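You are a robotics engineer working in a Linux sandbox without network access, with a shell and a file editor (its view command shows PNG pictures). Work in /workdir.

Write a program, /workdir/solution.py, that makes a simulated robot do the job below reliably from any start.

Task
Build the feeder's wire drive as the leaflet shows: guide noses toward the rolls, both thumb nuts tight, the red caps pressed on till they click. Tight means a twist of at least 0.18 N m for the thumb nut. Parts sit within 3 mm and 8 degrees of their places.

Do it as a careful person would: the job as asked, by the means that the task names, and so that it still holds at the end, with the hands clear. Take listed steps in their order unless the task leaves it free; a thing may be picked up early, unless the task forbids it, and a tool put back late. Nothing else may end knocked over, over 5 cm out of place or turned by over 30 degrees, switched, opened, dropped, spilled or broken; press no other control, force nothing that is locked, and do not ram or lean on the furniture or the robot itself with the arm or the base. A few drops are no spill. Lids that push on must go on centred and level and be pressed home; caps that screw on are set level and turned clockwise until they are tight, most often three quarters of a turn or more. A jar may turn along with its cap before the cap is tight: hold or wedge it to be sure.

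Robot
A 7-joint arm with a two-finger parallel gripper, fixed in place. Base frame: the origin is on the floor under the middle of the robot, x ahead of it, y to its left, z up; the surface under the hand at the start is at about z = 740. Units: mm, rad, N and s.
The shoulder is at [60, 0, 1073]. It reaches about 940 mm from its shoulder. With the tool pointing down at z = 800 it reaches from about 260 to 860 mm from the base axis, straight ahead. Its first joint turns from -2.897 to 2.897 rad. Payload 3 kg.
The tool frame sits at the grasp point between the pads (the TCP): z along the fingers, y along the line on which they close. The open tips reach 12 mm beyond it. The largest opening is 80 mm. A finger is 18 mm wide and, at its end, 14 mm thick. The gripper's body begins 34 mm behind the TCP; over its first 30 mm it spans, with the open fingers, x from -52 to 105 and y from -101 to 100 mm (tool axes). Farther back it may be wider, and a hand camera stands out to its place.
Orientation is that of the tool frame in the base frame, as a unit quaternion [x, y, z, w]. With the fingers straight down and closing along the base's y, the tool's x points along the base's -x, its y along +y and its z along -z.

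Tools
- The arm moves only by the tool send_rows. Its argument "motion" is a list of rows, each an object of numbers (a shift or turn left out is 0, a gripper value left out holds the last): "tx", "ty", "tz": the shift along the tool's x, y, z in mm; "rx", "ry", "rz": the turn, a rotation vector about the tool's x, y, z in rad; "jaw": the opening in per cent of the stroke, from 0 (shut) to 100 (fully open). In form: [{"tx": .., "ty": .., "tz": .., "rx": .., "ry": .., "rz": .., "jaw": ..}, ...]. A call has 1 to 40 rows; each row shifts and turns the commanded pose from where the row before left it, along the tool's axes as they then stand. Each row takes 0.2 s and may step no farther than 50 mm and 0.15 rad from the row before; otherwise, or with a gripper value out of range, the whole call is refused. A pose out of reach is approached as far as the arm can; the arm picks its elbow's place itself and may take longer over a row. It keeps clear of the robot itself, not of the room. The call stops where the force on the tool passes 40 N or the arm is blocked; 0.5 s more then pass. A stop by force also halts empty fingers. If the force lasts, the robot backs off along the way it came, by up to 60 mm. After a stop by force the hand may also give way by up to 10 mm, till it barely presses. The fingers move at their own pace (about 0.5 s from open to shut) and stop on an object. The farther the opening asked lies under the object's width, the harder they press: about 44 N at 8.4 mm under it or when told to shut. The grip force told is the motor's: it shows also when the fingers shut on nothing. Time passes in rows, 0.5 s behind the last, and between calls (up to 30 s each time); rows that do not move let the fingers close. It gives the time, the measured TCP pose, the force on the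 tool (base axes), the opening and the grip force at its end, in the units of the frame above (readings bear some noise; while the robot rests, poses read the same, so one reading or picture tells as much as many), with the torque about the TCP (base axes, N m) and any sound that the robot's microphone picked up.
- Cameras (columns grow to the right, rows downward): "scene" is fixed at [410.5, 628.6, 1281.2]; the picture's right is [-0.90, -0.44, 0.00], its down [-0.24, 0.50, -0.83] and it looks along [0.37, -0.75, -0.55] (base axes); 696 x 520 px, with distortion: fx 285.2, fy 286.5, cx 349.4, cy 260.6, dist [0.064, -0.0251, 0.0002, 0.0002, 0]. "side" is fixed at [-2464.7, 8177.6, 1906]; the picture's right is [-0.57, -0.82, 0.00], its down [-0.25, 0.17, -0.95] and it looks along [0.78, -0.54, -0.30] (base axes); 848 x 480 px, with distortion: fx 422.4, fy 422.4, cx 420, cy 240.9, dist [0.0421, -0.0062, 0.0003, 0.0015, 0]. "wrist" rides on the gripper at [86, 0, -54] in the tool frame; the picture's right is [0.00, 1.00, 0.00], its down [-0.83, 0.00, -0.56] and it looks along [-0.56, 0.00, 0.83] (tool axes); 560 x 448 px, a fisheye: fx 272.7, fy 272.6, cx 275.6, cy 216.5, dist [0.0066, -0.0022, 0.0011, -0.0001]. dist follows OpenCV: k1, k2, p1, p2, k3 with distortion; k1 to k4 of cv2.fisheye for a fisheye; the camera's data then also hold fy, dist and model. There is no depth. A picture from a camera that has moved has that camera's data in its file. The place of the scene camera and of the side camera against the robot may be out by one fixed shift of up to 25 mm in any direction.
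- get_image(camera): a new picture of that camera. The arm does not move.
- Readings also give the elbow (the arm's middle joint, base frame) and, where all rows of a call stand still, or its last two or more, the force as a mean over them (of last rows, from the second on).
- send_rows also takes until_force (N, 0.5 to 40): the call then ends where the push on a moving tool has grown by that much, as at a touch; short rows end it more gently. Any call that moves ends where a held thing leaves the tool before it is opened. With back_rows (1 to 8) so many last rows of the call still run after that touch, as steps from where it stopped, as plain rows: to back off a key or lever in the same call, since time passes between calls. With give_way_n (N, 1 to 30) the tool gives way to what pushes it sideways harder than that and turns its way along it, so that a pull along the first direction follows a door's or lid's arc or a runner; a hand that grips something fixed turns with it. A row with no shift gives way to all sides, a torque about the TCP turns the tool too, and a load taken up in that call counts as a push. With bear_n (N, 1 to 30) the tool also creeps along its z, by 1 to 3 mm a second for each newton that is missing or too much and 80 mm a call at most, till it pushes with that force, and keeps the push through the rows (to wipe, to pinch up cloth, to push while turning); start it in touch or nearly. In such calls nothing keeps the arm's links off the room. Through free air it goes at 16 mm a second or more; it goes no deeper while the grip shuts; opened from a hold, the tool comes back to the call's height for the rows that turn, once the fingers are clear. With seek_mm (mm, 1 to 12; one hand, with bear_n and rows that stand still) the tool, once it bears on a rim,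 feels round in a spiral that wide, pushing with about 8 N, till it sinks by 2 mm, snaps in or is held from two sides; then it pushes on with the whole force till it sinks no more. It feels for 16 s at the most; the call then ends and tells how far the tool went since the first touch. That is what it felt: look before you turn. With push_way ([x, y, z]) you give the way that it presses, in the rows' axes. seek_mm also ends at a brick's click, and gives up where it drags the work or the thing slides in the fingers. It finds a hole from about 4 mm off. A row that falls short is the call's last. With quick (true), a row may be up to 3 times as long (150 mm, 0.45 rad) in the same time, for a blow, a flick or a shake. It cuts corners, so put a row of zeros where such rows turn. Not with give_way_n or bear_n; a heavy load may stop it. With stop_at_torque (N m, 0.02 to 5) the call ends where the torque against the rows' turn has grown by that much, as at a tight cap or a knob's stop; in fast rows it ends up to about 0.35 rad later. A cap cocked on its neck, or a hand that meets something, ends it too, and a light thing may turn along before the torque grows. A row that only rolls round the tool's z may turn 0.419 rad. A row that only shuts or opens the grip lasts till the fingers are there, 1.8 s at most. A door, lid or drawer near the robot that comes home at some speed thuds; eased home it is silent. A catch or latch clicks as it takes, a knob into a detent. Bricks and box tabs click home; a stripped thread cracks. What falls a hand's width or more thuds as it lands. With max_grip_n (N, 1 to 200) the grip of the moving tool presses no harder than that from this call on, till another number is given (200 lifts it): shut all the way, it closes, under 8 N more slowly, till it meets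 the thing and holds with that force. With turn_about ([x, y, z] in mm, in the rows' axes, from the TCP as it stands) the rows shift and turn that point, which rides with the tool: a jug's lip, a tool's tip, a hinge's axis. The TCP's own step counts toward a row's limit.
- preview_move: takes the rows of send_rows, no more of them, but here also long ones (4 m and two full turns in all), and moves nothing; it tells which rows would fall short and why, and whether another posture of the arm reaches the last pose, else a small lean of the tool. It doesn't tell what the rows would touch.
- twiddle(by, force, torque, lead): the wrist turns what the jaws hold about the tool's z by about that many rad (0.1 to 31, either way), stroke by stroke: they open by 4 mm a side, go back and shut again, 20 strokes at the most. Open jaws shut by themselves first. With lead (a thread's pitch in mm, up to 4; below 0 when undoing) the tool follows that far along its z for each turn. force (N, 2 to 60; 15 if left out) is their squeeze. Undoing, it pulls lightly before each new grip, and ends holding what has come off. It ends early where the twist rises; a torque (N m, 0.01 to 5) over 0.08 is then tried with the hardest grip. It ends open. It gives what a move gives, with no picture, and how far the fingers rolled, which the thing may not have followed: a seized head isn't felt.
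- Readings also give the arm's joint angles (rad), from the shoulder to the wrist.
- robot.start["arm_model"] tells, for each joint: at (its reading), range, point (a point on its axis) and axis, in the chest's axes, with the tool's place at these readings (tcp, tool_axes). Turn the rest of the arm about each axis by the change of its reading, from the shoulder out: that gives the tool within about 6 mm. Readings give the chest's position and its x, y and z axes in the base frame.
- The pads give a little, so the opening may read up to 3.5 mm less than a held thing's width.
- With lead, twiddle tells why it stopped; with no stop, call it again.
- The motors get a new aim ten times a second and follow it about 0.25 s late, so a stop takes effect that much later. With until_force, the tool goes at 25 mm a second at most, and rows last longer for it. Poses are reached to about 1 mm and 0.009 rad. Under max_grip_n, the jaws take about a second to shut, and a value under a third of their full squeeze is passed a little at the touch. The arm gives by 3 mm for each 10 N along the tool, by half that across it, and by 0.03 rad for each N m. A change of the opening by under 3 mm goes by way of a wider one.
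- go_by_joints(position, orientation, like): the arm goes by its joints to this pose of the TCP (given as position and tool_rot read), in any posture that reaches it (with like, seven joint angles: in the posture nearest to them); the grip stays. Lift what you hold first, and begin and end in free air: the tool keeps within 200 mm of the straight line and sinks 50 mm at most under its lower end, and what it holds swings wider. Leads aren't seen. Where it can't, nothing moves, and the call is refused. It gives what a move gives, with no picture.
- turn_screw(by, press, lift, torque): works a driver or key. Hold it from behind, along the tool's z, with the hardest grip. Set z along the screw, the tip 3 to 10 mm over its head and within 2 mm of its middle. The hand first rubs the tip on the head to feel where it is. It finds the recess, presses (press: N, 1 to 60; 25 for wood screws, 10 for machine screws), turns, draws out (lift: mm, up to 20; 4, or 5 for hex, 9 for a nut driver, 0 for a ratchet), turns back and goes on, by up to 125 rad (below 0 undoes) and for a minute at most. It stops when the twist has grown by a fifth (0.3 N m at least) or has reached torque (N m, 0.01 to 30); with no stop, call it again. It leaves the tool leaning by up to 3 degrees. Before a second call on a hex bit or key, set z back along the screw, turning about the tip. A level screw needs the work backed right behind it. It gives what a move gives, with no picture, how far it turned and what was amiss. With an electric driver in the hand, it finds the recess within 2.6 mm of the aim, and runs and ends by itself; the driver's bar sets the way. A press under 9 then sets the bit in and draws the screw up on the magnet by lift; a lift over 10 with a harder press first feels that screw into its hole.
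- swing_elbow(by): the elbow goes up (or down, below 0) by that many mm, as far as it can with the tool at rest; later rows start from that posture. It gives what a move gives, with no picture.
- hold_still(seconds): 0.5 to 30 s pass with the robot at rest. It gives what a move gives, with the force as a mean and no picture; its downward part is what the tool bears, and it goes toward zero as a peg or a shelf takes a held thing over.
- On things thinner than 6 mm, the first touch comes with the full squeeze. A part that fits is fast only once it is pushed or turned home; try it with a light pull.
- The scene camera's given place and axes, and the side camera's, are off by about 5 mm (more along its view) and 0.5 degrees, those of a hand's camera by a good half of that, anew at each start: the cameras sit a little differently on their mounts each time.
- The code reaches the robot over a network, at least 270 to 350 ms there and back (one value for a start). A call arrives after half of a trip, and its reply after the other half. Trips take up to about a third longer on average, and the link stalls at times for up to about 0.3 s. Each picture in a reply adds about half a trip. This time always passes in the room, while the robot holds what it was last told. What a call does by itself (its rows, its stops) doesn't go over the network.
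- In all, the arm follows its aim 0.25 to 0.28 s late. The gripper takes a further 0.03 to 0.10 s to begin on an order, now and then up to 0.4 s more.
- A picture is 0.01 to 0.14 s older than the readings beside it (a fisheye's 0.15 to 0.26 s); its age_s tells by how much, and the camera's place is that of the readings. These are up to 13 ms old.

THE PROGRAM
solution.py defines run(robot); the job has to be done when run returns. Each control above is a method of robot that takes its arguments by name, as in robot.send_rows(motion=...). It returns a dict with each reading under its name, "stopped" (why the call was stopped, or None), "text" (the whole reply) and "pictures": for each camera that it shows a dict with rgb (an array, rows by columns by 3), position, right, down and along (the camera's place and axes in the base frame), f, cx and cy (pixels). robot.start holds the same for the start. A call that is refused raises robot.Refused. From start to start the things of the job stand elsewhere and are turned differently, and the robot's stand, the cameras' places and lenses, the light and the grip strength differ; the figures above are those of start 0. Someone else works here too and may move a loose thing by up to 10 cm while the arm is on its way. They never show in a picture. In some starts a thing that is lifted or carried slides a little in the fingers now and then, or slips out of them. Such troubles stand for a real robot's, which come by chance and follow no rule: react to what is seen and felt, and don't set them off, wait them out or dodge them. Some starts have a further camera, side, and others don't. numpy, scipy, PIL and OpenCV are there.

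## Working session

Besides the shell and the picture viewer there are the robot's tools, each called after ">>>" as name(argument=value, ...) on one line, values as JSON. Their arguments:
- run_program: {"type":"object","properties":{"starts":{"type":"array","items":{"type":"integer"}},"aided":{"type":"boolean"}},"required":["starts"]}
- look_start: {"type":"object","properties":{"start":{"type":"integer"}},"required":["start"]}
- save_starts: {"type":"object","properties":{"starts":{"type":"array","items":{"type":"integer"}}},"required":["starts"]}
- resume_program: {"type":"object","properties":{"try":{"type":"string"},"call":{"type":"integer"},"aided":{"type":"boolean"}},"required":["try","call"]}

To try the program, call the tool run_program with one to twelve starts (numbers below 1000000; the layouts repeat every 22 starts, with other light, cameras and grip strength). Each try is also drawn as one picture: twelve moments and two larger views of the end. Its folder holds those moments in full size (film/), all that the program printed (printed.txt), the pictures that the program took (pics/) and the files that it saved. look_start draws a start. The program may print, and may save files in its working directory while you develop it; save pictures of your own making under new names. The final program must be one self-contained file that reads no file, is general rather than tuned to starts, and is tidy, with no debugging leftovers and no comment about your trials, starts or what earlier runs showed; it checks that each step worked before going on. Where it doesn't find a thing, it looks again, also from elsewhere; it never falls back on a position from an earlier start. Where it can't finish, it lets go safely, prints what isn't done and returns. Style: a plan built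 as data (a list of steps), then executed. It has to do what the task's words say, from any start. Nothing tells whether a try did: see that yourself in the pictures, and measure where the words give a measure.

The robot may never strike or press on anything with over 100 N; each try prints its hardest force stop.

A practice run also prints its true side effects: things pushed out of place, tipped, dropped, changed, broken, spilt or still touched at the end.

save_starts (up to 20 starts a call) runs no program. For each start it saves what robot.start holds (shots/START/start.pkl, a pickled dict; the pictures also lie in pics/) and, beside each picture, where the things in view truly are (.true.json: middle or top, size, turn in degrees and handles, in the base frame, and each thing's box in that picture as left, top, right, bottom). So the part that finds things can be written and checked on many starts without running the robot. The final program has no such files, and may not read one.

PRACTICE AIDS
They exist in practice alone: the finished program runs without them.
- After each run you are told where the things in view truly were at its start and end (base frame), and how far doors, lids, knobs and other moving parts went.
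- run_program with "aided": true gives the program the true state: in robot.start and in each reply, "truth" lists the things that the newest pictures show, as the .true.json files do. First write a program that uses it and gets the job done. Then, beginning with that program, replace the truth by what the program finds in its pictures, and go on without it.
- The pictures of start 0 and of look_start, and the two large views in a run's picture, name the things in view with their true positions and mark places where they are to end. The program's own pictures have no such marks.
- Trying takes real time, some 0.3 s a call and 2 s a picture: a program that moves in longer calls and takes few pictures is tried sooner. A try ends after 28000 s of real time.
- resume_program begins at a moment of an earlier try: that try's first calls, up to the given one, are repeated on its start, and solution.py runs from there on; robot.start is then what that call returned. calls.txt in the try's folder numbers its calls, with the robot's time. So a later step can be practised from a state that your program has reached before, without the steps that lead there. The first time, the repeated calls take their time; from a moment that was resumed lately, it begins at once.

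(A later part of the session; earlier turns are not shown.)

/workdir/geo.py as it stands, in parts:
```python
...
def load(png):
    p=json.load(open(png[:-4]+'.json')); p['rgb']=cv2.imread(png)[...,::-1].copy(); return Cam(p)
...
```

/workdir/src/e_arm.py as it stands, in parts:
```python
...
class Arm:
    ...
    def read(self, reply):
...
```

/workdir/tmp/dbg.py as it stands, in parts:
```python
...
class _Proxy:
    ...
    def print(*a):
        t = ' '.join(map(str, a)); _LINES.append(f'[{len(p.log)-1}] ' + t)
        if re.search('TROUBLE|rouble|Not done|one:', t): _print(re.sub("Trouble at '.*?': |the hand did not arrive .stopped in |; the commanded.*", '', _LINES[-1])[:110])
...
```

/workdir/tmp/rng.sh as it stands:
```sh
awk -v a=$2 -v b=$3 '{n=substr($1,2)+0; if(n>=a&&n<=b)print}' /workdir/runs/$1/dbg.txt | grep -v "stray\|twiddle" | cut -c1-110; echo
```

```bash
cd /workdir && sed -n 1320,1771p solution.py
```

```text
# --------------------------------------------------------------------------------------- job

# Looks at the feeder from all round: yaw, pitch, distance, lead.
ROUND_TOUR = [(0, 10, 170, 25), (-85, 20, 210, 30), (-85, -25, 200, 10), (-40, 0, 150, 35),
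              (40, 0, 150, 35), (85, 20, 210, 30), (85, -25, 200, 10), (175, 0, 200, 35)]
# Looks over the table: azimuth from the feeder's, radius, pitch.
WIDE_TOUR = [(30, 540, -15), (28, 760, -5), (0, 760, -5),
             (-28, 760, -5), (-30, 540, -15), (0, 540, -15)]
# Looks at a part: distance, pitch, lead; and the yaws to choose from for one look or for four.
CLOSE_LOOKS = [(190, 0, 25), (230, 0, 15), (260, 20, 20), (280, 0, 0)]
ONE_SIDE = [(0, 45, -45, 90, -90, 135, 180)]
ALL_SIDES = [(170, 135), (80, 55, 110), (-80, -55, -110), (0, 25, -25)]
# Azimuths from which to look for a feeder that was not found.
LOOKOUTS = [0, 50, 100, -50, 25, -100, -25]
PLATE_GUESS = (740 + PLATE_HEIGHT) * Z
# The torque that a tight nut resists (N m), and how far off its height a seated part may be.
NUT_TORQUE = 0.3
SEATED = 2.5


class Job:
    """The steps of the work."""

    def __init__(self, robot, seats):
        self.robot, self.empty_seats = robot, seats
        self.arm = Arm(robot)
        self.eye = Eye(self.arm)
        self.bench = self.tint = self.overview = self.held = self.grasp = None
        self.close_views, self.upset_kinds = [], set()
        self.cameras, self.lookouts = ["scene", "wrist"], itertools.cycle(LOOKOUTS)

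    def glide(self, target, jaw=None):
        """Takes the hand, with what it holds, to a pose by a low and direct way."""
        arm = self.arm
        start = arm.tool @ BACK_OFF if self.held else arm.tool
        way = self.bench.low_way(start, target, max(arm.width, jaw or 0), self.held)
        arm.move(way, jaw=jaw)
        self.check_grip()

    def tour(self, tools):
        """Takes a picture from each of the poses that the hand can go to."""
        arm, views = self.arm, []
        for tool in filter(self.bench.is_free, tools):
            before, after = self.bench.high_way(arm.tool, arm.joints, tool)
            if apart(arm.tool, before[-1])[0] > 3:
                arm.move(before)
            arm.swing_to(after[0])
            if arm.width < STROKE - 3 or apart(arm.tool, tool)[0] > 3:
                arm.move(after, jaw=STROKE)
            views.append(self.eye.look())
        return views

    def tour_feeder(self):
        centre = self.bench.feeder.frame[:3, 3]
        ahead = self.arm.chain.azimuth(centre)
        return self.tour(self.eye.facing(centre, ahead + yaw * DEG, pitch * DEG, far, lead * DEG)
                         for yaw, pitch, far, lead in ROUND_TOUR)

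    def tour_table(self):
        chain = self.arm.chain
        ahead = chain.azimuth(self.bench.feeder.middle) + self.bench.random.uniform(-0.06, 0.06)
        hub = chain.shoulder * (1, 1, 0) + (self.bench.table + 260) * Z
        return self.tour(downward(hub + radius * heading(ahead + side * DEG), ahead + side * DEG,
                                  pitch * DEG) for side, radius, pitch in WIDE_TOUR)

    def look_over(self):
        """A view of the feeder from above, always from the same pose."""
        centre = self.bench.feeder.frame[:3, 3]
        tools = (self.eye.facing(centre, self.arm.chain.azimuth(centre), pitch * DEG, far)
                 for far in (260, 320) for pitch in (0, 15, 30))
        for tool in filter(self.bench.is_free, tools):
            return self.tour([tool])[0]
        raise Trouble("the hand has no room over the feeder")

    def find_feeder(self):
        arm, eye = self.arm, self.eye
        views = [View(self.robot.get_image(camera=name)["pictures"][name]) for name in self.cameras]
        _, frame = max((spot_feeder(view, PLATE_GUESS, 1000) for view in views),
                       key=lambda entry: entry[0])
        arm.swing_to(eye.facing(frame[:3, 3], arm.chain.azimuth(frame[:3, 3]), 0, 300))
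        views = [eye.look()]
        frame = spot_feeder(views[0], frame[:3, 3], 240)[1]
        fits = [adjust(views, Body(FEEDER, frame @ spin(turn * Z)), (10, 10, 10, 0, 0, 0.1),
                       reaches=(10, 6, 4, 2)) for turn in turns(2)]
        self.bench = Bench(arm.chain, max(fits, key=lambda body: likeness(views, body)))
        if likeness(views, self.bench.feeder) < 0.3:
            raise Trouble("the feeder was not seen")
        views += self.tour_feeder()
        feeder = eye.calibrate(views, self.bench.feeder)
        if likeness(views, feeder) < 0.45:
            raise Trouble("the feeder was not made out")
        self.tint = table_tint(views, feeder)
        leaflet = find_leaflet(views, feeder, self.tint)
        if leaflet is None:
            raise Trouble("the leaflet was not made out")
        self.bench, self.close_views = Bench(arm.chain, feeder), views
        self.bench.fixed.append(leaflet)
        self.overview = self.look_over()

    def survey(self):
        """Finds the parts that are still to be fitted, and the open spots of the table."""
        bench = self.bench
        views, self.close_views = (self.close_views or self.tour_feeder()) + self.tour_table(), []
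        grid = ground_grid(apply(bench.feeder.frame, -PLATE_HEIGHT * Z), 600, CELL)
        radius = norm((grid - bench.chain.shoulder)[..., :2], axis=-1)
        shares = paint_map(views, grid, bench.fixed, self.tint, 16)
        shares *= (table_top(shares) & (radius < 930))[..., None]
        bare = cv2.distanceTransform(np.uint8(shares[..., -1] > 0.5), cv2.DIST_L2, 5) * CELL > 55
        bench.spots = grid[::5, ::5][(bare & (radius > 430) & (radius < 720))[::5, ::5]]
        missing = [seat.kind for seat in self.empty_seats]
        bench.loose = find_parts(views, grid, shares, bench.fixed, missing)
        for part in bench.loose:
            missing.remove(part.kind)
        for kind in sorted(missing, key=KINDS.index):
            places = blotches(grid, shares) + changes(self.overview, self.look_over(), bench.feeder)
            bench.loose.append(self.find_stray(kind, views, places))
            self.upset_kinds.add(kind.name)

    def find_stray(self, kind, views, places):
        """Finds a part that has tipped over, or lies on the feeder, at the likeliest place."""
        bench, best, most = self.bench, None, 0.12
        known = bench.loose + [part for part in bench.fixed if part.kind is kind]
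        for place, weight in sorted(places, key=lambda entry: -entry[1]):
            if weight > most and all(other.distance(place) > 8 for other in known):
                guess = Body(kind.shape, pose(place - kind.shape.middle), kind)
                near = clearest(views, guess, bench.things())
                score, part = locate_fallen(near, guess, bench.things(), bench.table)
                paint = coverage(near, part, bench.things(), self.tint, [kind.paint])
                merit = weight * score * min(1, 0.3 + 2 * paint)
                if merit > most and all(other.distance(part.middle) > 0 for other in known):
                    best, most = part, merit
        if best is None:
            raise Trouble(f"one {kind.name} was not found")
        return best

    def close_looks(self, part, sides):
        """For each side, the free pose that shows the most of a part."""
        ahead, others = self.arm.chain.azimuth(part.middle), self.bench.things(part)

        def hidden(tool):
            eye = (tool @ self.eye.mount)[:3, 3]
            return round(5 * np.any([other.blocks(part.hull, eye) for other in others], 0).mean())

        for yaws in sides:
            tools = [self.eye.facing(part.middle, ahead + yaw * DEG, pitch * DEG, far, lead * DEG)
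                     for far, pitch, lead in CLOSE_LOOKS for yaw in yaws]
            yield from itertools.islice(filter(self.bench.is_free, sorted(tools, key=hidden)), 1)

    def sight(self, part):
        """Looks at a loose part from close by and corrects its pose."""
        others, upset = self.bench.things(part), part.kind.name in self.upset_kinds
        views = self.tour(self.close_looks(part, ALL_SIDES if upset else ONE_SIDE))
        if not views:
            return
        if upset:
            score, found = locate_fallen(views, part, others, self.bench.table)
        else:
            score, found = locate(views, part, others, 10)
        expected = upset or norm(found.pivot - part.pivot) < 2
        if score + 0.3 * coverage(views, found, others, self.tint) < (0.45 if expected else 0.62):
            raise Trouble(f"the {part.kind.name} is not where it was")
        part.frame = found.frame

    def check_grip(self):
        if self.held and abs(self.arm.width - self.grasp.width) > 3.5:
            raise Trouble(f"the {self.held.kind.name} has slipped")

    def take(self, part, grasp):
        arm, others = self.arm, self.bench.things(part)
        self.glide(part.frame @ grasp.tool @ BACK_OFF, min(grasp.opening, STROKE))
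        views = [self.eye.look()]
        found = adjust(views, search(views, part, 3, 0.5, screens=others)[0],
                       (2, 2, 0, 0, 0, 0.04 * (len(part.kind.turns) < 8)), others, (3, 2, 1.5))
        score = likeness(views, found, others) / part.kind.likeness
        if score > 0.4 and visibility(views[0], part, others) > 0.6:
            part.frame = found.frame
        arm.approach(part.frame @ grasp.tool)
        self.shut_on(part, grasp)
        self.bench.loose.remove(part)

    def shut_on(self, part, grasp):
        arm = self.arm
        arm.rest(jaw=0)
        if abs(arm.width - grasp.width) > 3:
            arm.rest(jaw=grasp.opening)
            raise Trouble(f"the fingers missed the {part.kind.name}")
        off = (inv(part.frame @ grasp.tool) @ arm.tool)[:3, 3] * (1, 0, 1)
        self.grasp = grasp._replace(hold=grasp.hold @ pose(off))
        self.held = part.at(inv(self.grasp.hold))

    def let_go(self, back):
        """Opens the fingers a little and draws them back."""
        self.arm.rest(jaw=self.arm.width + 8)
        self.held = None
        self.arm.back_off(back)

    def put_down(self):
        part = self.bench.free_place(self.held, self.grasp, self.arm.tool)
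        tool = part.frame @ self.grasp.hold
        self.glide(moved(tool, 14 * Z))
        self.arm.send([moved(tool, -3 * Z)], step=2.5, until_force=4)
        self.check_grip()
        self.let_go(50)
        self.bench.loose.append(part)
        return part

    def drag(self, part, path, shift):
        arm = self.arm
        self.glide(path[0] @ BACK_OFF, 0)
        arm.approach(moved(path[0], 4 * Z))
        arm.send([moved(path[0], -4 * Z)], step=2, until_force=4)
        if not arm.stopped:
            raise Trouble(f"the {part.kind.name} is not where it was")
        arm.rest(bear_n=4)
        rise = (arm.tool - path[0])[2, 3] * Z
        arm.send([moved(tool, rise) for tool in path[1:]], step=3, bear_n=4)
        part.frame = moved(part.frame, shift + (arm.tool - path[-1])[:3, 3] * (1, 1, 0))
        arm.back_off(50)

    def bring_out(self, part):
        """Does one thing that makes a part easier to take; gives the part as it then stands."""
        bench = self.bench
        trial = bench.any_grasp(part)
        drag = trial.cost > 5.5 and stands(part) and bench.drag(part)
        if drag:
            self.drag(part, *drag)
            return part
        if trial.grasp:
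            self.take(part, trial.grasp)
            return self.put_down()
        for other in sorted(bench.loose, key=lambda other: norm(other.middle - part.middle))[1:4]:
            grasp = norm(other.middle - part.middle) < 140 and bench.any_grasp(other).grasp
            if grasp:
                self.sight(other)
                self.take(other, grasp)
                self.put_down()
                return part
        raise Trouble(f"the hand has no room at the {part.kind.name}")

    def on_feeder(self, place):
        return place.at(self.bench.feeder.frame @ place.frame)

    def clear_out(self):
        """Brings out the parts that would be hemmed in by the time their turn comes."""
        bench = self.bench
        for part in sorted(bench.loose, key=lambda part: -bench.feeder.distance(part.middle)):
            turn = max(n for n, seat in enumerate(self.empty_seats) if seat.kind is part.kind)
            later = Bench(bench.chain, bench.feeder)
            later.fixed = bench.fixed + list(map(self.on_feeder, self.empty_seats[:turn]))
            for _ in range(4):
                if (part in bench.loose and bench.feeder.distance(part.middle) < 90
                        and not later.upright_grasp(part, None)):
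                    self.sight(part)
                    part = self.bring_out(part)

    def fetch(self, kind):
        """Takes a part of this kind from straight above; first one that lies on the feeder."""
        bench = self.bench
        part = max((part for part in bench.loose if part.kind is kind), key=lambda part: (
            part.middle[2] > bench.table + PLATE_HEIGHT, bool(bench.upright_grasp(part, part))))
        for _ in range(6):
            self.sight(part)
            grasp = bench.upright_grasp(part, part)
            if grasp:
                return self.take(part, grasp)
            part = self.bring_out(part)
        raise Trouble(f"the {kind.name} could not be brought into the open")

    def insert(self, seat):
        """Leads the held part down into its seat, feeling for it where it meets a rim."""
        arm, fitting, tool = self.arm, seat.kind.fitting, seat.frame @ self.grasp.hold

        def height():
            return (arm.tool - tool)[2, 3]

        for turn in (0, 0.06, -0.06):
            path = [moved(tool, up * Z, turn * Z) for up in (fitting.clear, fitting.lowest)]
            if apart(arm.tool, path[0])[0] > 1.2:
                arm.move([moved(arm.tool, (fitting.clear - height()) * Z), path[0]], 1.2)
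            arm.send(path, step=2.5, until_force=8)
            self.check_grip()
            if height() < fitting.entered:
                return
            arm.rest(12, bear_n=10, seek_mm=5)
            self.check_grip()
            if height() < fitting.entered + 3 * ("it sank" in str(arm.stopped)):
                return
        raise Trouble(f"the {seat.kind.name} did not go in")

    def press(self, seat):
        """Presses a part home with the fingertips; gives how far it stands above its place."""
        arm, fitting = self.arm, seat.kind.fitting
        tool = downward(apply(seat.frame, fitting.top) + TIP * Z, yaw_of(arm.tool))
        clear = moved(tool, (arm.tool - tool)[2, 3] * Z)
        arm.move([clear] * 3, 1.5, jaw=fitting.straddle)
        for force in fitting.presses:
            arm.send([clear, moved(tool, -(4 + 0.6 * force) * Z)], step=2.5, until_force=force)
            height = (arm.tool - tool)[2, 3]
            arm.back_off((clear - arm.tool)[2, 3])
            if height < -SEATED or self.clicked():
                break
        return height

    def clicked(self):
        return [sound for sound in self.arm.sounds if sound in ("snap", "pop")][-1:] == ["snap"]

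    def screw_on(self, seat):
        """Runs the held nut down its stud till it resists the torque."""
        arm = self.arm
        centred = moved(arm.tool, (seat.frame @ self.grasp.hold - arm.tool)[:3, 3] * (0.5, 0.5, 0))
        arm.send([centred @ spin(0.6 * Z)], bear_n=5, stop_at_torque=NUT_TORQUE)
        for _ in range(8):
            arm.call("twiddle", by=20, force=15, torque=NUT_TORQUE, lead=1)
            if arm.stopped:
                arm.rest(jaw=0)
                arm.send([arm.tool @ spin(0.7 * Z)], turn=0.03, stop_at_torque=NUT_TORQUE)
                if "torque grew" in str(arm.stopped):
                    return
        raise Trouble("the thumb nut does not come tight")

    def fasten(self, seat, entered):
        """Brings the held part home and lets go; takes hold again where it stands proud."""
        arm, grasp, kind = self.arm, self.grasp, seat.kind
        for _ in range(3):
            if not entered:
                arm.sounds.clear()
                self.insert(seat)
            self.held = None
            if kind is NUT:
                self.screw_on(seat)
            self.let_go(28)
            height = self.press(seat)
            if height < -SEATED:
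                break
            if height < SEATED and (kind is not CAP or self.clicked()):
                return
            proud, entered = seat.at(moved(seat.frame, height * Z)), kind is NUT
            arm.rest(jaw=grasp.opening)
            arm.approach(proud.frame @ grasp.tool)
            self.shut_on(proud, grasp._replace(hold=grasp.tool))
        raise Trouble(f"the {kind.name} does not sit in its place")

    def inspect(self, seat):
        """Takes the hand clear, and sees that a part is in its seat the right way round."""
        view, shifts = self.look_over(), ground_grid(np.zeros(3), 2, 0.5).reshape(-1, 3)
        (score, part), (other_score, other) = (best_shift([view], guess, shifts, self.bench.fixed)
                                               for guess in (seat, flipped(seat, Z)))
        lead = 100 * (score - other_score) + brassiness([view], part) - brassiness([view], other)
        if score < 0.35 * seat.kind.likeness or (len(seat.kind.turns) == 1 and lead < 0):
            raise Trouble(f"the {seat.kind.name} does not look right in its place")
        self.overview = view

    def fit_part(self, place):
        """Fetches a part and fits it; `place` is the part at its seat in the feeder's frame."""
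        kind, seat = place.kind, self.on_feeder(place)
        self.fetch(kind)
        away, _ = apart(seat.frame, self.arm.tool @ self.held.frame)
        entered = kind in (NUT, CAP) and away < kind.fitting.entered
        if not entered:
            seat = self.bench.seating(seat, self.grasp)
            self.glide(moved(seat.frame @ self.grasp.hold, kind.fitting.clear * Z))
        self.fasten(seat, entered)
        self.inspect(seat)
        self.bench.fixed.append(seat)
        self.empty_seats.remove(place)

    def free_hand(self):
        """Puts down what the hand holds, and brings it into free air."""
        arm = self.arm
        if self.held:
            self.upset_kinds.add(self.held.kind.name)
        if self.held and arm.width > 4:
            self.put_down()
        elif arm.squeeze > 5:
            self.let_go(50)
        elif self.bench and arm.tool[2, 3] < self.bench.table + TRAVEL - 10:
            arm.back_off(50)
        self.held = None

    def recover(self):
        """Frees the hand after a trouble, and looks at everything again."""
        self.free_hand()
        if self.overview:
            self.survey()
        else:
            azimuth, self.cameras = next(self.lookouts) * DEG, ["wrist"]
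            self.arm.swing_to(downward(PLATE_GUESS + 480 * heading(azimuth) + 300 * Z, azimuth))

    def give_up(self):
        """Lets go safely: on an open spot if it can, else on whatever lies below."""
        arm = self.arm
        with contextlib.suppress(Trouble):
            self.free_hand()
        with contextlib.suppress(Trouble):
            if self.held and arm.width > 4:
                arm.send([moved(arm.tool, (self.bench.table - arm.tool[2, 3]) * Z)],
                         step=5, until_force=4)
                self.let_go(50)


# -------------------------------------------------------------------------------------- plan

Step = namedtuple("Step", "text action arguments", defaults=[()])
ATTEMPTS = 8


def fit_step(text, kind, position, yaw=0):
    return Step(text, Job.fit_part, [Body(kind.shape, pose(position, yaw * DEG * Z), kind)])


PLAN = [
    Step("find the feeder", Job.find_feeder),
    Step("find the parts", Job.survey),
    Step("bring hemmed-in parts into the open", Job.clear_out),
    fit_step("put the right hub on its shaft", HUB, (SHAFT_X, -SHAFT_Y, 4)),
    fit_step("put the left hub on its shaft", HUB, (SHAFT_X, SHAFT_Y, 4)),
    fit_step("put the right roll on its hub", ROLL, (SHAFT_X, -SHAFT_Y, 10)),
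    fit_step("put the left roll on its hub", ROLL, (SHAFT_X, SHAFT_Y, 10)),
    fit_step("screw the right thumb nut tight", NUT, (SHAFT_X, -SHAFT_Y, 24)),
    fit_step("screw the left thumb nut tight", NUT, (SHAFT_X, SHAFT_Y, 24)),
    fit_step("set the twin guide between the rolls", TWIN_GUIDE, (WIRE_X, 0, 0), yaw=90),
    fit_step("set the right end guide, nose inward", END_GUIDE, (WIRE_X, -POCKET_Y, 0), yaw=90),
    fit_step("set the left end guide, nose inward", END_GUIDE, (WIRE_X, POCKET_Y, 0), yaw=-90),
    fit_step("put the right pressure arm on its pins", ARM, (PIN_X, -SHAFT_Y, 0)),
    fit_step("put the left pressure arm on its pins", ARM, (PIN_X, SHAFT_Y, 0)),
    fit_step("press the right red cap on till it clicks", CAP, (PIN_X, -TALL_PIN_Y, 29)),
    fit_step("press the left red cap on till it clicks", CAP, (PIN_X, TALL_PIN_Y, 29)),
]


def carry_out(job, step):
    """Tries a step till it has worked; tells whether it did."""
    for attempt in range(ATTEMPTS):
        try:
            if attempt:
                job.recover()
            step.action(job, *step.arguments)
            return True
        except (Trouble, ValueError, cv2.error) as trouble:
            print(f"Trouble at '{step.text}': {trouble}")
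    return False


def run(robot):
    job = Job(robot, [seat for step in PLAN for seat in step.arguments])
    for index, step in enumerate(PLAN):
        if not carry_out(job, step):
            job.give_up()
            print("Not done:", "; ".join(left.text for left in PLAN[index:]))
            return
    print("Done: all parts are seated, both thumb nuts are tight and both caps have clicked.")
```

```bash
cd /workdir && bash tmp/rng.sh 032_start125 36 66; ls runs/032_start125 runs/032_start125/pics | head -40; cat runs/032_start125/printed.txt | cut -c1-160 | head -60
```

```text
[39] survey 13 of 13 242
[39]  step bring hemmed-in parts into the open
[41]  sight 1.10 0.96 thumb nut [0.6 0.8 0. ] tilt 0
[41]  bring out 1.3888158778355346 [-0.6  0.   0.  -0.1  0.1  0. ]
[43]  pre 1.15 1.00 [0.2 0.6]
[48] Trouble at 'bring hemmed-in parts into the open': the hand did not arrive (stopped in row 15: the force o

runs/032_start125:
calls.txt
dbg.txt
film
film.png
log.pkl
pics
printed.txt
solution.py

runs/032_start125/pics:
000_scene.json
000_scene.png
000_side.json
000_side.png
000_wrist.json
000_wrist.png
001_scene.json
001_scene.png
002_wrist.json
002_wrist.png
006_wrist.json
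006_wrist.png
009_wrist.json
009_wrist.png
011_wrist.json
011_wrist.png
014_wrist.json
014_wrist.png
017_wrist.json
017_wrist.png
022_wrist.json
022_wrist.png
026_wrist.json
026_wrist.png
029_wrist.json
029_wrist.png
031_wrist.json
031_wrist.png
034_wrist.json
[48] row 15: the force on the tool passed its limit at 40 N (the readings are from after the stop)
[420] row 13: the held thing left the tool
[545] Done: all parts are seated, both thumb nuts are tight and both caps have clicked.
```

```bash
cd /workdir && cat tmp/show.py; python3 tmp/show.py 032_start125 42 52 | cut -c1-700; cat runs/032_start125/dbg.txt | sed -n 1,40p | cut -c1-200
```

```text
import pickle,sys,re,numpy as np
log=pickle.load(open(f'/workdir/runs/{sys.argv[1]}/log.pkl','rb'))[0]
for i in range(int(sys.argv[2]),min(len(log),int(sys.argv[3])+1)):
    n,kw,r,h,stack=log[i]
    extra=[l for l in r['text'].split('\n') if not re.match(r'(time|position|tool_rot|force|mean force|wrist_torque|gripper_width|finger_force|joint|elbow|chest|truth)',l)]
    print(i,r.get('time'),n[:6],'/'.join(stack.split('/')[-3:]),{k:v for k,v in kw.items() if k not in('position','orientation','like','camera')},r.get('position'),r.get('force'),r.get('gripper_width'),np.round(r.get('joint angles',0),1).tolist() if len(sys.argv)>4 else '','' if n=='get_image' else ' | '.join(extra)[:150])
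42 99.4 send_r move/send/call {'motion': 28} [349.9, 792.3, 802.6] [0.5, 0.2, -0.4] 38.4  
43 None get_im bring_out/take/look {} None None None  
44 103.1 send_r move/send/call {'motion': 12, 'until_force': 8} [369.0, 813.1, 760.2] [0.0, 0.0, -0.7] 38.4  
45 104.1 send_r move/send/call {'motion': 1, 'until_force': 8} [368.2, 812.4, 758.7] [-0.1, 0.3, -0.4] 38.4  
46 105.1 send_r move/send/call {'motion': 1, 'until_force': 8} [370.2, 812.1, 759.9] [0.7, -0.3, -0.6] 38.4  
47 106.7 send_r rest/send/call {'motion': 3} [370.0, 812.3, 760.2] [-0.8, -0.1, -0.8] 25.8  
48 111.4 send_r move/send/call {'motion': 15} [146.0, 698.4, 775.6] [-0.6, -0.9, 0.4] 0.0  stops so far: 1, the hardest at 40 N | stopped in row 15: the force on the tool passed its limit at 40 N (the readings are from after the stop); the c
49 113.0 send_r back_off/send/call {'motion': 4} [126.0, 681.0, 818.0] [0.6, -0.7, 0.2] 0.0  stops so far: 1, the hardest at 40 N
50 114.6 send_r move/send/call {'motion': 4} [126.9, 677.9, 905.5] [-0.3, -0.4, 0.1] 0.0  stops so far: 1, the hardest at 40 N
51 117.8 go_by_ tour/swing_to/call {} [385.4, 596.6, 904.3] [0.1, 0.6, 0.2] 0.0  stops so far: 1, the hardest at 40 N
52 119.3 send_r move/send/call {'motion': 3} [384.6, 595.7, 903.6] [0.3, -0.2, -0.3] 79.8  stops so far: 1, the hardest at 40 N
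[0]  step find the feeder
[5] flip [np.float64(0.54), np.float64(0.23)]
[25] feeder [386.7 598.9 801.8] 0.60408035864401 9
[27]  step find the parts
[39] survey 13 of 13 242
[39]  step bring hemmed-in parts into the open
[41]  sight 1.10 0.96 thumb nut [0.6 0.8 0. ] tilt 0
[41]  bring out 1.3888158778355346 [-0.6  0.   0.  -0.1  0.1  0. ]
[43]  pre 1.15 1.00 [0.2 0.6]
[48] Trouble at 'bring hemmed-in parts into the open': the hand did not arrive (stopped in row 15: the force on the tool passed its limit at 40 N (the readings are from after the stop); the commanded 
[83] survey 13 of 13 217
[86]  sight 1.06 0.99 drive roll [0.5 0.4 0. ] tilt 0
[86]  bring out 5.566075914371562 [-0.1  0.2  0.  -0.7  0.   1. ]
[89]  drag touch [-0.   0.1  0.3] [11.  19.1  0. ]
[91]  drag end [-0.4  0.3  1. ] None
[96]  sight 1.07 0.98 drive roll [-0.9 -2.3  0. ] tilt 0
[96]  bring out 2.7979682261174728 [ 0.   0.1 -0.   0.   0.   1. ]
[98]  pre 1.12 0.22 [-0.1 -0.3]
[110]  sight 0.69 0.98 keeper cap [-0.6 -0.9  0. ] tilt 0
[110]  bring out 0.7332997647869801 [-0.3  0.   0.   0.   0.   0.1]
[112]  pre 0.19 0.00 [-4.4 -3.2]
[120]  step put the right hub on its shaft
[125]  sight 0.88 0.71 roll hub [-0.   0.6  0. ] tilt 0
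[127]  pre 0.55 1.00 [-0.1  0.4]
[131]  down [ 0.2 -0.2 13.6]
[132]  seek [-0.7  1.1 -0.2] None
[137]  press 0.7 8 []
[142]  inspect 1.15 -0
[142]  step put the left hub on its shaft
[144]  sight 1.09 0.87 roll hub [0.1 1.4 0. ] tilt 0
[144]  bring out 1.4931111425873522 [ 0.5  0.  -0.   0.  -0.   0.3]
[146]  pre 0.67 1.00 [-0.2 -0.3]
[156]  sight 1.07 0.92 roll hub [-0.3  1.5  0. ] tilt 0
[158]  pre 1.13 1.00 [-0.3  0. ]
[163]  down [-0.6  0.2  0.3]
[167]  press 0.6 8 []
[172]  inspect 1.08 -0
[172]  step put the right roll on its hub
[175]  sight 0.91 0.99 drive roll [-0.2  0.1  0. ] tilt 0
[177]  pre 0.91 1.00 [ 0.5 -0.2]
```

```bash
cd /workdir && python3 - <<'E'
import pickle
log=pickle.load(open('runs/032_start125/log.pkl','rb'))[0]
for i in (47,48,49):
    print(i,log[i][1]); print(log[i][2]['text']); print()
E
ls runs/032_start125/film; ls runs/032_start125/pics | grep png | sed -n 14,45p | tr '\n' ' '; cat tmp/dbg.py
```

```text
47 {'motion': 3}
time: 106.7
position: [370.0, 812.3, 760.2]
tool_rot: [0.89, 0.365, 0.251, -0.107]
force: [-0.8, -0.1, -0.8]
mean force: [-0.12, -0.04, -0.12]
wrist_torque: [0.0, 0.01, -0.03]
gripper_width: 25.8
finger_force: 31.0
joint angles: [1.129, 1.48, 0.253, 0.62, -0.744, 0.618, -2.311]
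elbow: [176.2, 301.3, 1022.7]
joints allow a turn about the tool's z of: [4.712, -1.396]
chest position: [-0.0, -0.0, 1073.0]
chest axes: [[1.0, 0.0, 0.0], [0.0, 1.0, 0.0], [0.0, 0.0, 1.0]]

48 {'motion': 15}
time: 111.4
position: [146.0, 698.4, 775.6]
tool_rot: [0.889, 0.366, 0.256, -0.099]
force: [-0.6, -0.9, 0.4]
wrist_torque: [-0.01, -0.01, -0.01]
gripper_width: 0.0
finger_force: 0.0
joint angles: [1.456, 0.82, -0.021, 1.719, -1.138, 0.358, -1.438]
elbow: [94.1, 283.5, 1230.2]
joints allow a turn about the tool's z of: [5.061, -2.269]
chest position: [-0.0, -0.0, 1073.0]
chest axes: [[1.0, 0.0, 0.0], [0.0, 1.0, 0.0], [0.0, 0.0, 1.0]]
stops so far: 1, the hardest at 40 N
stopped in row 15: the force on the tool passed its limit at 40 N (the readings are from after the stop); the commanded pose is now the measured one

49 {'motion': 4}
time: 113.0
position: [126.0, 681.0, 818.0]
tool_rot: [0.889, 0.367, 0.255, -0.1]
force: [0.6, -0.7, 0.2]
wrist_torque: [0.0, 0.0, 0.01]
gripper_width: 0.0
finger_force: 0.0
joint angles: [1.464, 0.684, 0.005, 1.841, -1.127, 0.391, -1.438]
elbow: [85.8, 261.9, 1267.5]
joints allow a turn about the tool's z of: [4.887, -2.269]
chest position: [-0.0, -0.0, 1073.0]
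chest axes: [[1.0, 0.0, 0.0], [0.0, 1.0, 0.0], [0.0, 0.0, 1.0]]
stops so far: 1, the hardest at 40 N

00_0s.png
01_31s.png
02_76s.png
03_118s.png
04_180s.png
05_301s.png
06_448s.png
07_677s.png
08_961s.png
09_1125s.png
10_1331s.png
11_1494s.png
031_wrist.png 034_wrist.png 036_wrist.png 039_wrist.png 041_wrist.png 044_wrist.png 046_wrist.png 049_wrist.png 052_wrist.png 055_wrist.png 068_wrist.png 070_wrist.png 073_wrist.png 076_wrist.png 081_wrist.png 084_wrist.png 087_wrist.png 089_wrist.png 092_wrist.png 094_wrist.png 096_wrist.png 099_wrist.png 101_wrist.png 103_wrist.png 107_wrist.png 119_wrist.png 122_wrist.png 135_wrist.png 138_wrist.png 152_wrist.png 154_wrist.png 171_wrist.png 

import pickle as _pickle, traceback as _tb
_run = run
class _Proxy:
    def __init__(s, robot):
        s._r = robot; s.start = robot.start; s.Refused = robot.Refused; s.log = [('start', {}, {k: v for k, v in robot.start.items() if k != 'pictures'}, None, '')]
    def __getattr__(s, name):
        def call(**kw):
            rep = getattr(s._r, name)(**kw); job = _JOB[0] if _JOB else None
            held = (job.held.kind.name, job.held.frame) if job and job.held else None
            s.log.append((name, {k: (len(v) if k == 'motion' else v) for k, v in kw.items()}, {k: v for k, v in rep.items() if k != 'pictures'}, held, '/'.join(f.name for f in _tb.extract_stack()[-8:-1] if f.name not in ('run','<module>','main'))))
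            return rep
        return call
_JOB = []; _init = Job.__init__
def _i(s, *a): _init(s, *a); _JOB.append(s)
Job.__init__ = _i
_print = print; _LINES = []
def run(robot):
    global print
    np.set_printoptions(suppress=True, precision=1, linewidth=200); p = _Proxy(robot)
    def print(*a):
        t = ' '.join(map(str, a)); _LINES.append(f'[{len(p.log)-1}] ' + t)
        if re.search('TROUBLE|rouble|Not done|one:', t): _print(re.sub("Trouble at '.*?': |the hand did not arrive .stopped in |; the commanded.*", '', _LINES[-1])[:110])
    try: _run(p)
    except Exception: _print(_tb.format_exc()[-900:]); _LINES.append(_tb.format_exc())
    finally:
        job = _JOB[0]; open('dbg.txt', 'w').write('\n'.join(_LINES) + '\n')
        _pickle.dump((p.log, (job.eye.mount, job.eye.offset, job.eye.correction), job.bench and [b.frame for b in job.bench.fixed[:2]], job.tint), open('log.pkl', 'wb'))
```

```bash
cd /workdir && for r in runs/031_* runs/032_*; do grep -B3 "Trouble" $r/dbg.txt | grep -v "stray\|twiddle" | sed "s/Trouble at '.*': //; s/the hand did not arrive .stopped in//" | cut -c1-90 | sed "s|^|${r: -3} |"; done | head -170
```

```text
112 [297]  down [ 1.  -0.1 -0.1]
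112 [301]  press 0.3 8 []
112 [306]  inspect 0.71 1.30
112 [306] the end guide does not look right in its place
113 [75]  drag end [ 0.  -0.9  0.5] None
113 [76]  step put the right hub on its shaft
113 [80]  sight 0.40 0.70 roll hub [0.4 0.7 0. ] tilt 0
113 [80] the roll hub is not where it was
113 [113] survey 13 of 13 200
113 [116]  sight 0.40 0.65 roll hub [-0.4  0.3  0. ] tilt 0
113 [116] the roll hub is not where it was
113 --
113 [317]  pre 0.94 1.00 [-0.5 -0. ]
113 [329]  sight 1.03 0.66 twin guide [0.3 1.8 0. ] tilt 0
113 [331]  pre -0.09 1.00 [-2.2 -3.8]
113 [336] the fingers missed the twin guide
115 [39]  sight 0.95 0.99 drive roll [-0.7  0.5  0. ] tilt 0
115 [39]  bring out 0.9196860862931076 [0.2 0.  0.2 0.  0.  0.3]
115 [41]  pre 0.07 1.00 [ 6.3 -1. ]
115 [44] the fingers missed the drive roll
116 [53]  sight 0.73 0.91 end guide [-0.  -1.4  0. ] tilt 0
116 [53]  bring out 1.1368635901885034 [ 0.  -0.  -0.3  0.   0.   0.1]
116 [55]  pre -0.03 1.00 [ 0.  -4.6]
116 [60] the fingers missed the end guide
116 --
116 [110]  sight 0.87 0.91 end guide [-1.3 -1.1  0. ] tilt 0
116 [110]  bring out 1.0772137099763064 [ 0. -0.  0.  0.  0.  0.]
116 [112]  pre 1.10 1.00 [ 0.3 -0.2]
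116 [115]  row 8: the held thing left the tool; the commanded pose is now the measured one)
117 [255]  step set the left end guide, nose inward
117 [258]  sight 0.83 0.88 end guide [3.4 0.7 0. ] tilt 0
117 [260]  pre 1.07 1.00 [0.6 0.5]
117 [263]  row 17: the held thing left the tool; the commanded pose is now the measured one)
117 --
117 [355]  sight 1.11 0.92 end guide [-1.7 -5.2  2.8] tilt 89
117 [355]  bring out 12.618259928374881 [ 0.4  0.  -0.1 -0.8  0.   1. ]
117 [357]  pre 1.13 1.00 [ 0.  -0.8]
117 [361] the end guide has slipped
117 --
117 [531]  sight 1.13 0.92 end guide [ 0.3 -1.5  2.4] tilt 89
117 [531]  bring out 13.655872326957255 [ 0.2  0.  -0.   0.  -0.   1. ]
117 [533]  pre 0.93 1.00 [-0.5 -0.4]
117 [539] the end guide could not be brought into the open
119 [85]  step put the left hub on its shaft
119 [88]  sight 0.84 0.79 roll hub [-0.1  0.2  0. ] tilt 0
119 [90]  pre 0.00 1.00 [3.3 3.3]
119 [94] the fingers missed the roll hub
122 [92]  step put the right hub on its shaft
122 [98]  sight 0.53 0.42 roll hub [-0.3 -0.2  0. ] tilt 0
122 [100]  pre 0.01 1.00 [-2.7  0.8]
122 [103] the fingers missed the roll hub
124 [183]  sight 0.92 0.86 thumb nut [0.3 0.4 0. ] tilt 0
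124 [183]  bring out 0.2131558447055775 [-0.1  0.  -0.   0.   0.   0. ]
124 [185]  pre 0.64 1.00 [ 0.2 -0.2]
124 [188]  row 11: the held thing left the tool; the commanded pose is now the measured one)
124 --
124 [293]  seek [-0.3  1.5  8.2] stopped in row 12: it sank and bears again, or is held from t
124 [295]  down [-0.3  0.6 12.9]
124 [296]  seek [ 0.3 -0.5  7.9] stopped in row 12: it sank and bears again, or is held from t
124 [296] the end guide did not go in
124 --
124 [390]  step put the right pressure arm on its pins
124 [393]  sight 0.89 0.98 pressure arm [-0.3 -0.1  0. ] tilt 0
124 [395]  pre 0.74 1.00 [ 0.3 -0.1]
124 [398]  row 13: the held thing left the tool; the commanded pose is now the measured one)
125 [41]  sight 1.10 0.96 thumb nut [0.6 0.8 0. ] tilt 0
125 [41]  bring out 1.3888158778355346 [-0.6  0.   0.  -0.1  0.1  0. ]
125 [43]  pre 1.15 1.00 [0.2 0.6]
125 [48]  row 15: the force on the tool passed its limit at 40 N (the readings are from after 
125 --
125 [410]  step put the left pressure arm on its pins
125 [413]  sight 0.78 0.95 pressure arm [ 0.1 -0.7  0. ] tilt 0
125 [415]  pre 0.72 1.00 [-0.3  0.4]
125 [420]  row 13: the held thing left the tool; the commanded pose is now the measured one)
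126 [276]  step set the right end guide, nose inward
126 [279]  sight 1.01 0.93 end guide [-0.4  0.   0. ] tilt 0
126 [281]  pre -0.05 1.00 [-2.7  2.9]
126 [285] the fingers missed the end guide
126 [312] survey 6 of 6 337
126 [315]  sight 1.12 0.97 end guide [-1.  -0.3  0. ] tilt 0
126 [317]  pre 1.22 1.00 [0.5 0.5]
126 [322]  row 16: the held thing left the tool; the commanded pose is now the measured one)
126 --
126 [438]  step put the left pressure arm on its pins
126 [441]  sight 1.01 0.92 pressure arm [ 0.1 -0.6  0. ] tilt 0
126 [443]  pre 1.01 1.00 [-0.   0.5]
126 [447]  row 11: the held thing left the tool; the commanded pose is now the measured one)
126 --
126 [492]  pre 0.85 1.00 [0.3 0.5]
126 [515]  sight 0.94 0.87 pressure arm [ 0.2 -0.2 -0. ] tilt 0
126 [517]  pre 1.09 1.00 [ 0.1 -0. ]
126 [520]  row 15: the held thing left the tool; the commanded pose is now the measured one)
127 [65]  sight 0.93 0.99 drive roll [-0.5 -0.4  0. ] tilt 0
127 [65]  bring out 0.6889439535453094 [-0.2  0.   0.   0.  -0.   0.1]
127 [67]  pre 0.76 0.17 [0.5 0.8]
127 [71] the drive roll has slipped
128 [179]  step put the left roll on its hub
128 [182]  sight 0.98 0.80 drive roll [0.4 0.3 0. ] tilt 0
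128 [184]  pre 0.90 1.00 [-0.   0.3]
128 [189]  row 8: the held thing left the tool; the commanded pose is now the measured one)
130 [103]  sight 0.83 0.71 twin guide [ 0.  -0.2  0. ] tilt 0
130 [103]  bring out 1.3423821206562785 [-0.1  0.  -0.   0.   0.   0.2]
130 [105]  pre 0.03 0.93 [ 2.4 -0.6]
130 [109] the fingers missed the twin guide
131 [41]  sight 0.87 0.86 roll hub [-0.1  0.8  0. ] tilt 0
131 [41]  bring out 0.27577702688220723 [-0.1 -0.   0.  -0.   0.   0. ]
131 [43]  pre -0.04 1.00 [ 2.2 -1.9]
131 [47] the fingers missed the roll hub
```

```bash
cd /workdir && python3 - <<'E'
import glob,re
rows=[]
for f in sorted(glob.glob('runs/0*/dbg.txt')):
    L=open(f).read().split('\n')
    for i,l in enumerate(L):
        m=re.match(r'\[(\d+)\]  pre (-?[\d.]+) ([\d.]+) ',l)
        if m:
            nxt=L[i+1]
            rows.append((float(m[2]),float(m[3]),f[5:17],m[1],'MISS' if 'missed' in nxt else ('TR' if 'rouble' in nxt else '')))
print(len(rows))
for r in sorted(r for r in rows if r[1]>0.6)[:45]: print(r)
E
bash tmp/rng.sh 032_start124 270 345
```

```text
1049
(-0.09, 1.0, '031_start113', '331', 'MISS')
(-0.05, 1.0, '027_start12/', '41', 'MISS')
(-0.05, 1.0, '032_start126', '281', 'MISS')
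(-0.04, 1.0, '032_start131', '43', 'MISS')
(-0.03, 1.0, '031_start116', '55', 'MISS')
(-0.01, 1.0, '026_start15/', '109', 'MISS')
(0.0, 1.0, '023_start3/d', '105', 'MISS')
(-0.0, 1.0, '025_start14/', '42', 'MISS')
(0.0, 1.0, '028_start18/', '373', 'MISS')
(0.0, 1.0, '031_start119', '90', 'MISS')
(0.01, 1.0, '026_start9/d', '214', 'MISS')
(0.01, 1.0, '032_start122', '100', 'MISS')
(0.02, 1.0, '028_start11/', '41', 'MISS')
(0.03, 0.85, '028_start19/', '79', 'MISS')
(0.03, 0.93, '032_start130', '105', 'MISS')
(0.03, 1.0, '023_start4/d', '130', 'MISS')
(0.07, 1.0, '031_start115', '41', 'MISS')
(0.12, 1.0, '023_start17/', '283', 'MISS')
(0.15, 1.0, '027_start12/', '84', '')
(0.15, 1.0, '027_start13/', '624', 'MISS')
(0.16, 1.0, '030_start21/', '98', 'MISS')
(0.18, 1.0, '028_start11/', '345', 'TR')
(0.19, 1.0, '030_start0/d', '96', 'MISS')
(0.23, 1.0, '027_start13/', '514', 'MISS')
(0.23, 1.0, '027_start13/', '680', 'TR')
(0.24, 1.0, '027_start13/', '569', 'MISS')
(0.27, 1.0, '027_start13/', '783', 'MISS')
(0.27, 1.0, '032_start122', '55', '')
(0.28, 0.77, '028_start19/', '430', '')
(0.28, 1.0, '027_start11/', '312', 'TR')
(0.3, 1.0, '027_start13/', '488', '')
(0.32, 1.0, '032_start121', '178', '')
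(0.36, 0.84, '032_start129', '164', '')
(0.36, 0.93, '028_start19/', '378', 'TR')
(0.37, 1.0, '031_start119', '56', '')
(0.38, 0.99, '022_start14/', '402', '')
(0.38, 1.0, '026_start9/d', '55', '')
(0.39, 1.0, '027_start10/', '274', '')
(0.4, 1.0, '025_start1/d', '88', '')
(0.4, 1.0, '027_start13/', '732', 'TR')
(0.4, 1.0, '031_start112', '416', '')
(0.4, 1.0, '031_start116', '495', '')
(0.41, 1.0, '032_start122', '400', '')
(0.42, 0.97, '022_start8/d', '494', '')
(0.43, 1.0, '032_start122', '225', '')
[273]  press 0.4 8 []
[278]  inspect 1.02 -1
[278]  step set the right end guide, nose inward
[281]  sight 0.99 0.97 end guide [ 0.2 -0.5  0. ] tilt 0
[283]  pre 0.80 1.00 [-0.7  0.9]
[289]  down [0.8 0.4 8.6]
[290]  seek [-0.2  1.9  8.5] stopped in row 12: it sank and bears again, or is held from two sides; the comman
[292]  down [ 0.2  0.8 12.1]
[293]  seek [-0.3  1.5  8.2] stopped in row 12: it sank and bears again, or is held from two sides; the comman
[295]  down [-0.3  0.6 12.9]
[296]  seek [ 0.3 -0.5  7.9] stopped in row 12: it sank and bears again, or is held from two sides; the comman
[296] Trouble at 'set the right end guide, nose inward': the end guide did not go in
[327] survey 6 of 6 352
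[342]  sight 0.59 0.94 end guide [0.2 0.  0. ] tilt 0
[344]  pre 0.77 1.00 [-0.9  0.4]
```

```bash
cd /workdir && cat tmp/ed.py && grep -n "def take" -A 14 src/h_job.py && grep -n "def sight" -A 17 src/h_job.py && tail -3 src/b_models.py && head -3 src/c_vision.py && ls tmp/*.png | head -30
```

```text
import re
def sub(f,a,b,n=1):
    s=open(f).read(); assert s.count(a)>=1,(f,a); open(f,'w').write(s.replace(a,b) if n==0 else s.replace(a,b,n))
def between(f,a,b,new):
    s=open(f).read(); i=s.index(a); j=s.index(b,i) if b else len(s); open(f,'w').write(s[:i]+new+s[j:])
GE='src/a_geometry.py'; B='src/b_models.py'; C='src/c_vision.py'; D='src/d_finding.py'; G='src/g_bench.py'; H='src/h_job.py'; A='src/e_arm.py'; F='src/f_eye.py'
175:    def take(self, part, grasp):
176-        arm, others = self.arm, self.bench.things(part)
177-        self.glide(part.frame @ grasp.tool @ BACK_OFF, min(grasp.opening, STROKE))
178-        views = [self.eye.look()]
179-        found = adjust(views, search(views, part, 3, 0.5, screens=others)[0],
180-                       (2, 2, 0, 0, 0, 0.04 * (len(part.kind.turns) < 8)), others, (3, 2, 1.5))
181-        score = likeness(views, found, others) / part.kind.likeness
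182-        print(' pre %.2f %.2f' % (score, visibility(views[0], part, others)), (found.frame - part.frame)[:2, 3])
183-        if score > 0.4 and visibility(views[0], part, others) > 0.6:
184-            part.frame = found.frame
185-        arm.approach(part.frame @ grasp.tool)
186-        self.shut_on(part, grasp)
187-        self.bench.loose.remove(part)
188-
189-    def shut_on(self, part, grasp):
155:    def sight(self, part):
156-        """Looks at a loose part from close by and corrects its pose."""
157-        others, upset = self.bench.things(part), part.kind.name in self.upset_kinds
158-        views = self.tour(self.close_looks(part, ALL_SIDES if upset else ONE_SIDE))
159-        if not views:
160-            return
161-        if upset:
162-            score, found = locate_fallen(views, part, others, self.bench.table)
163-        else:
164-            score, found = locate(views, part, others, 10)
165-        print(' sight %.2f %.2f' % (score, coverage(views, found, others, self.tint)), part.kind.name, (found.frame - part.frame)[:3, 3], 'tilt %.0f' % (np.arccos(min(1, found.frame[2, 2])) / DEG))
166-        expected = upset or norm(found.pivot - part.pivot) < 2
167-        if score + 0.3 * coverage(views, found, others, self.tint) < (0.45 if expected else 0.62):
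168-            raise Trouble(f"the {part.kind.name} is not where it was")
169-        part.frame = found.frame
170-
171-    def check_grip(self):
172-        if self.held and abs(self.arm.width - self.grasp.width) > 3.5:
    + [Grip(17 * Z - 29 * X, heading(yaw * DEG), 30, 0.2, 6) for yaw in (70, 90, 110)],
    telltale=(-29, 0, 29))
KINDS = [ROLL, HUB, CAP, END_GUIDE, ARM, TWIN_GUIDE, NUT]

# ------------------------------------------------------------------------------------ vision

tmp/a.png
tmp/b.png
tmp/cal10.png
tmp/cal4.png
tmp/cal5.png
tmp/v.png
```

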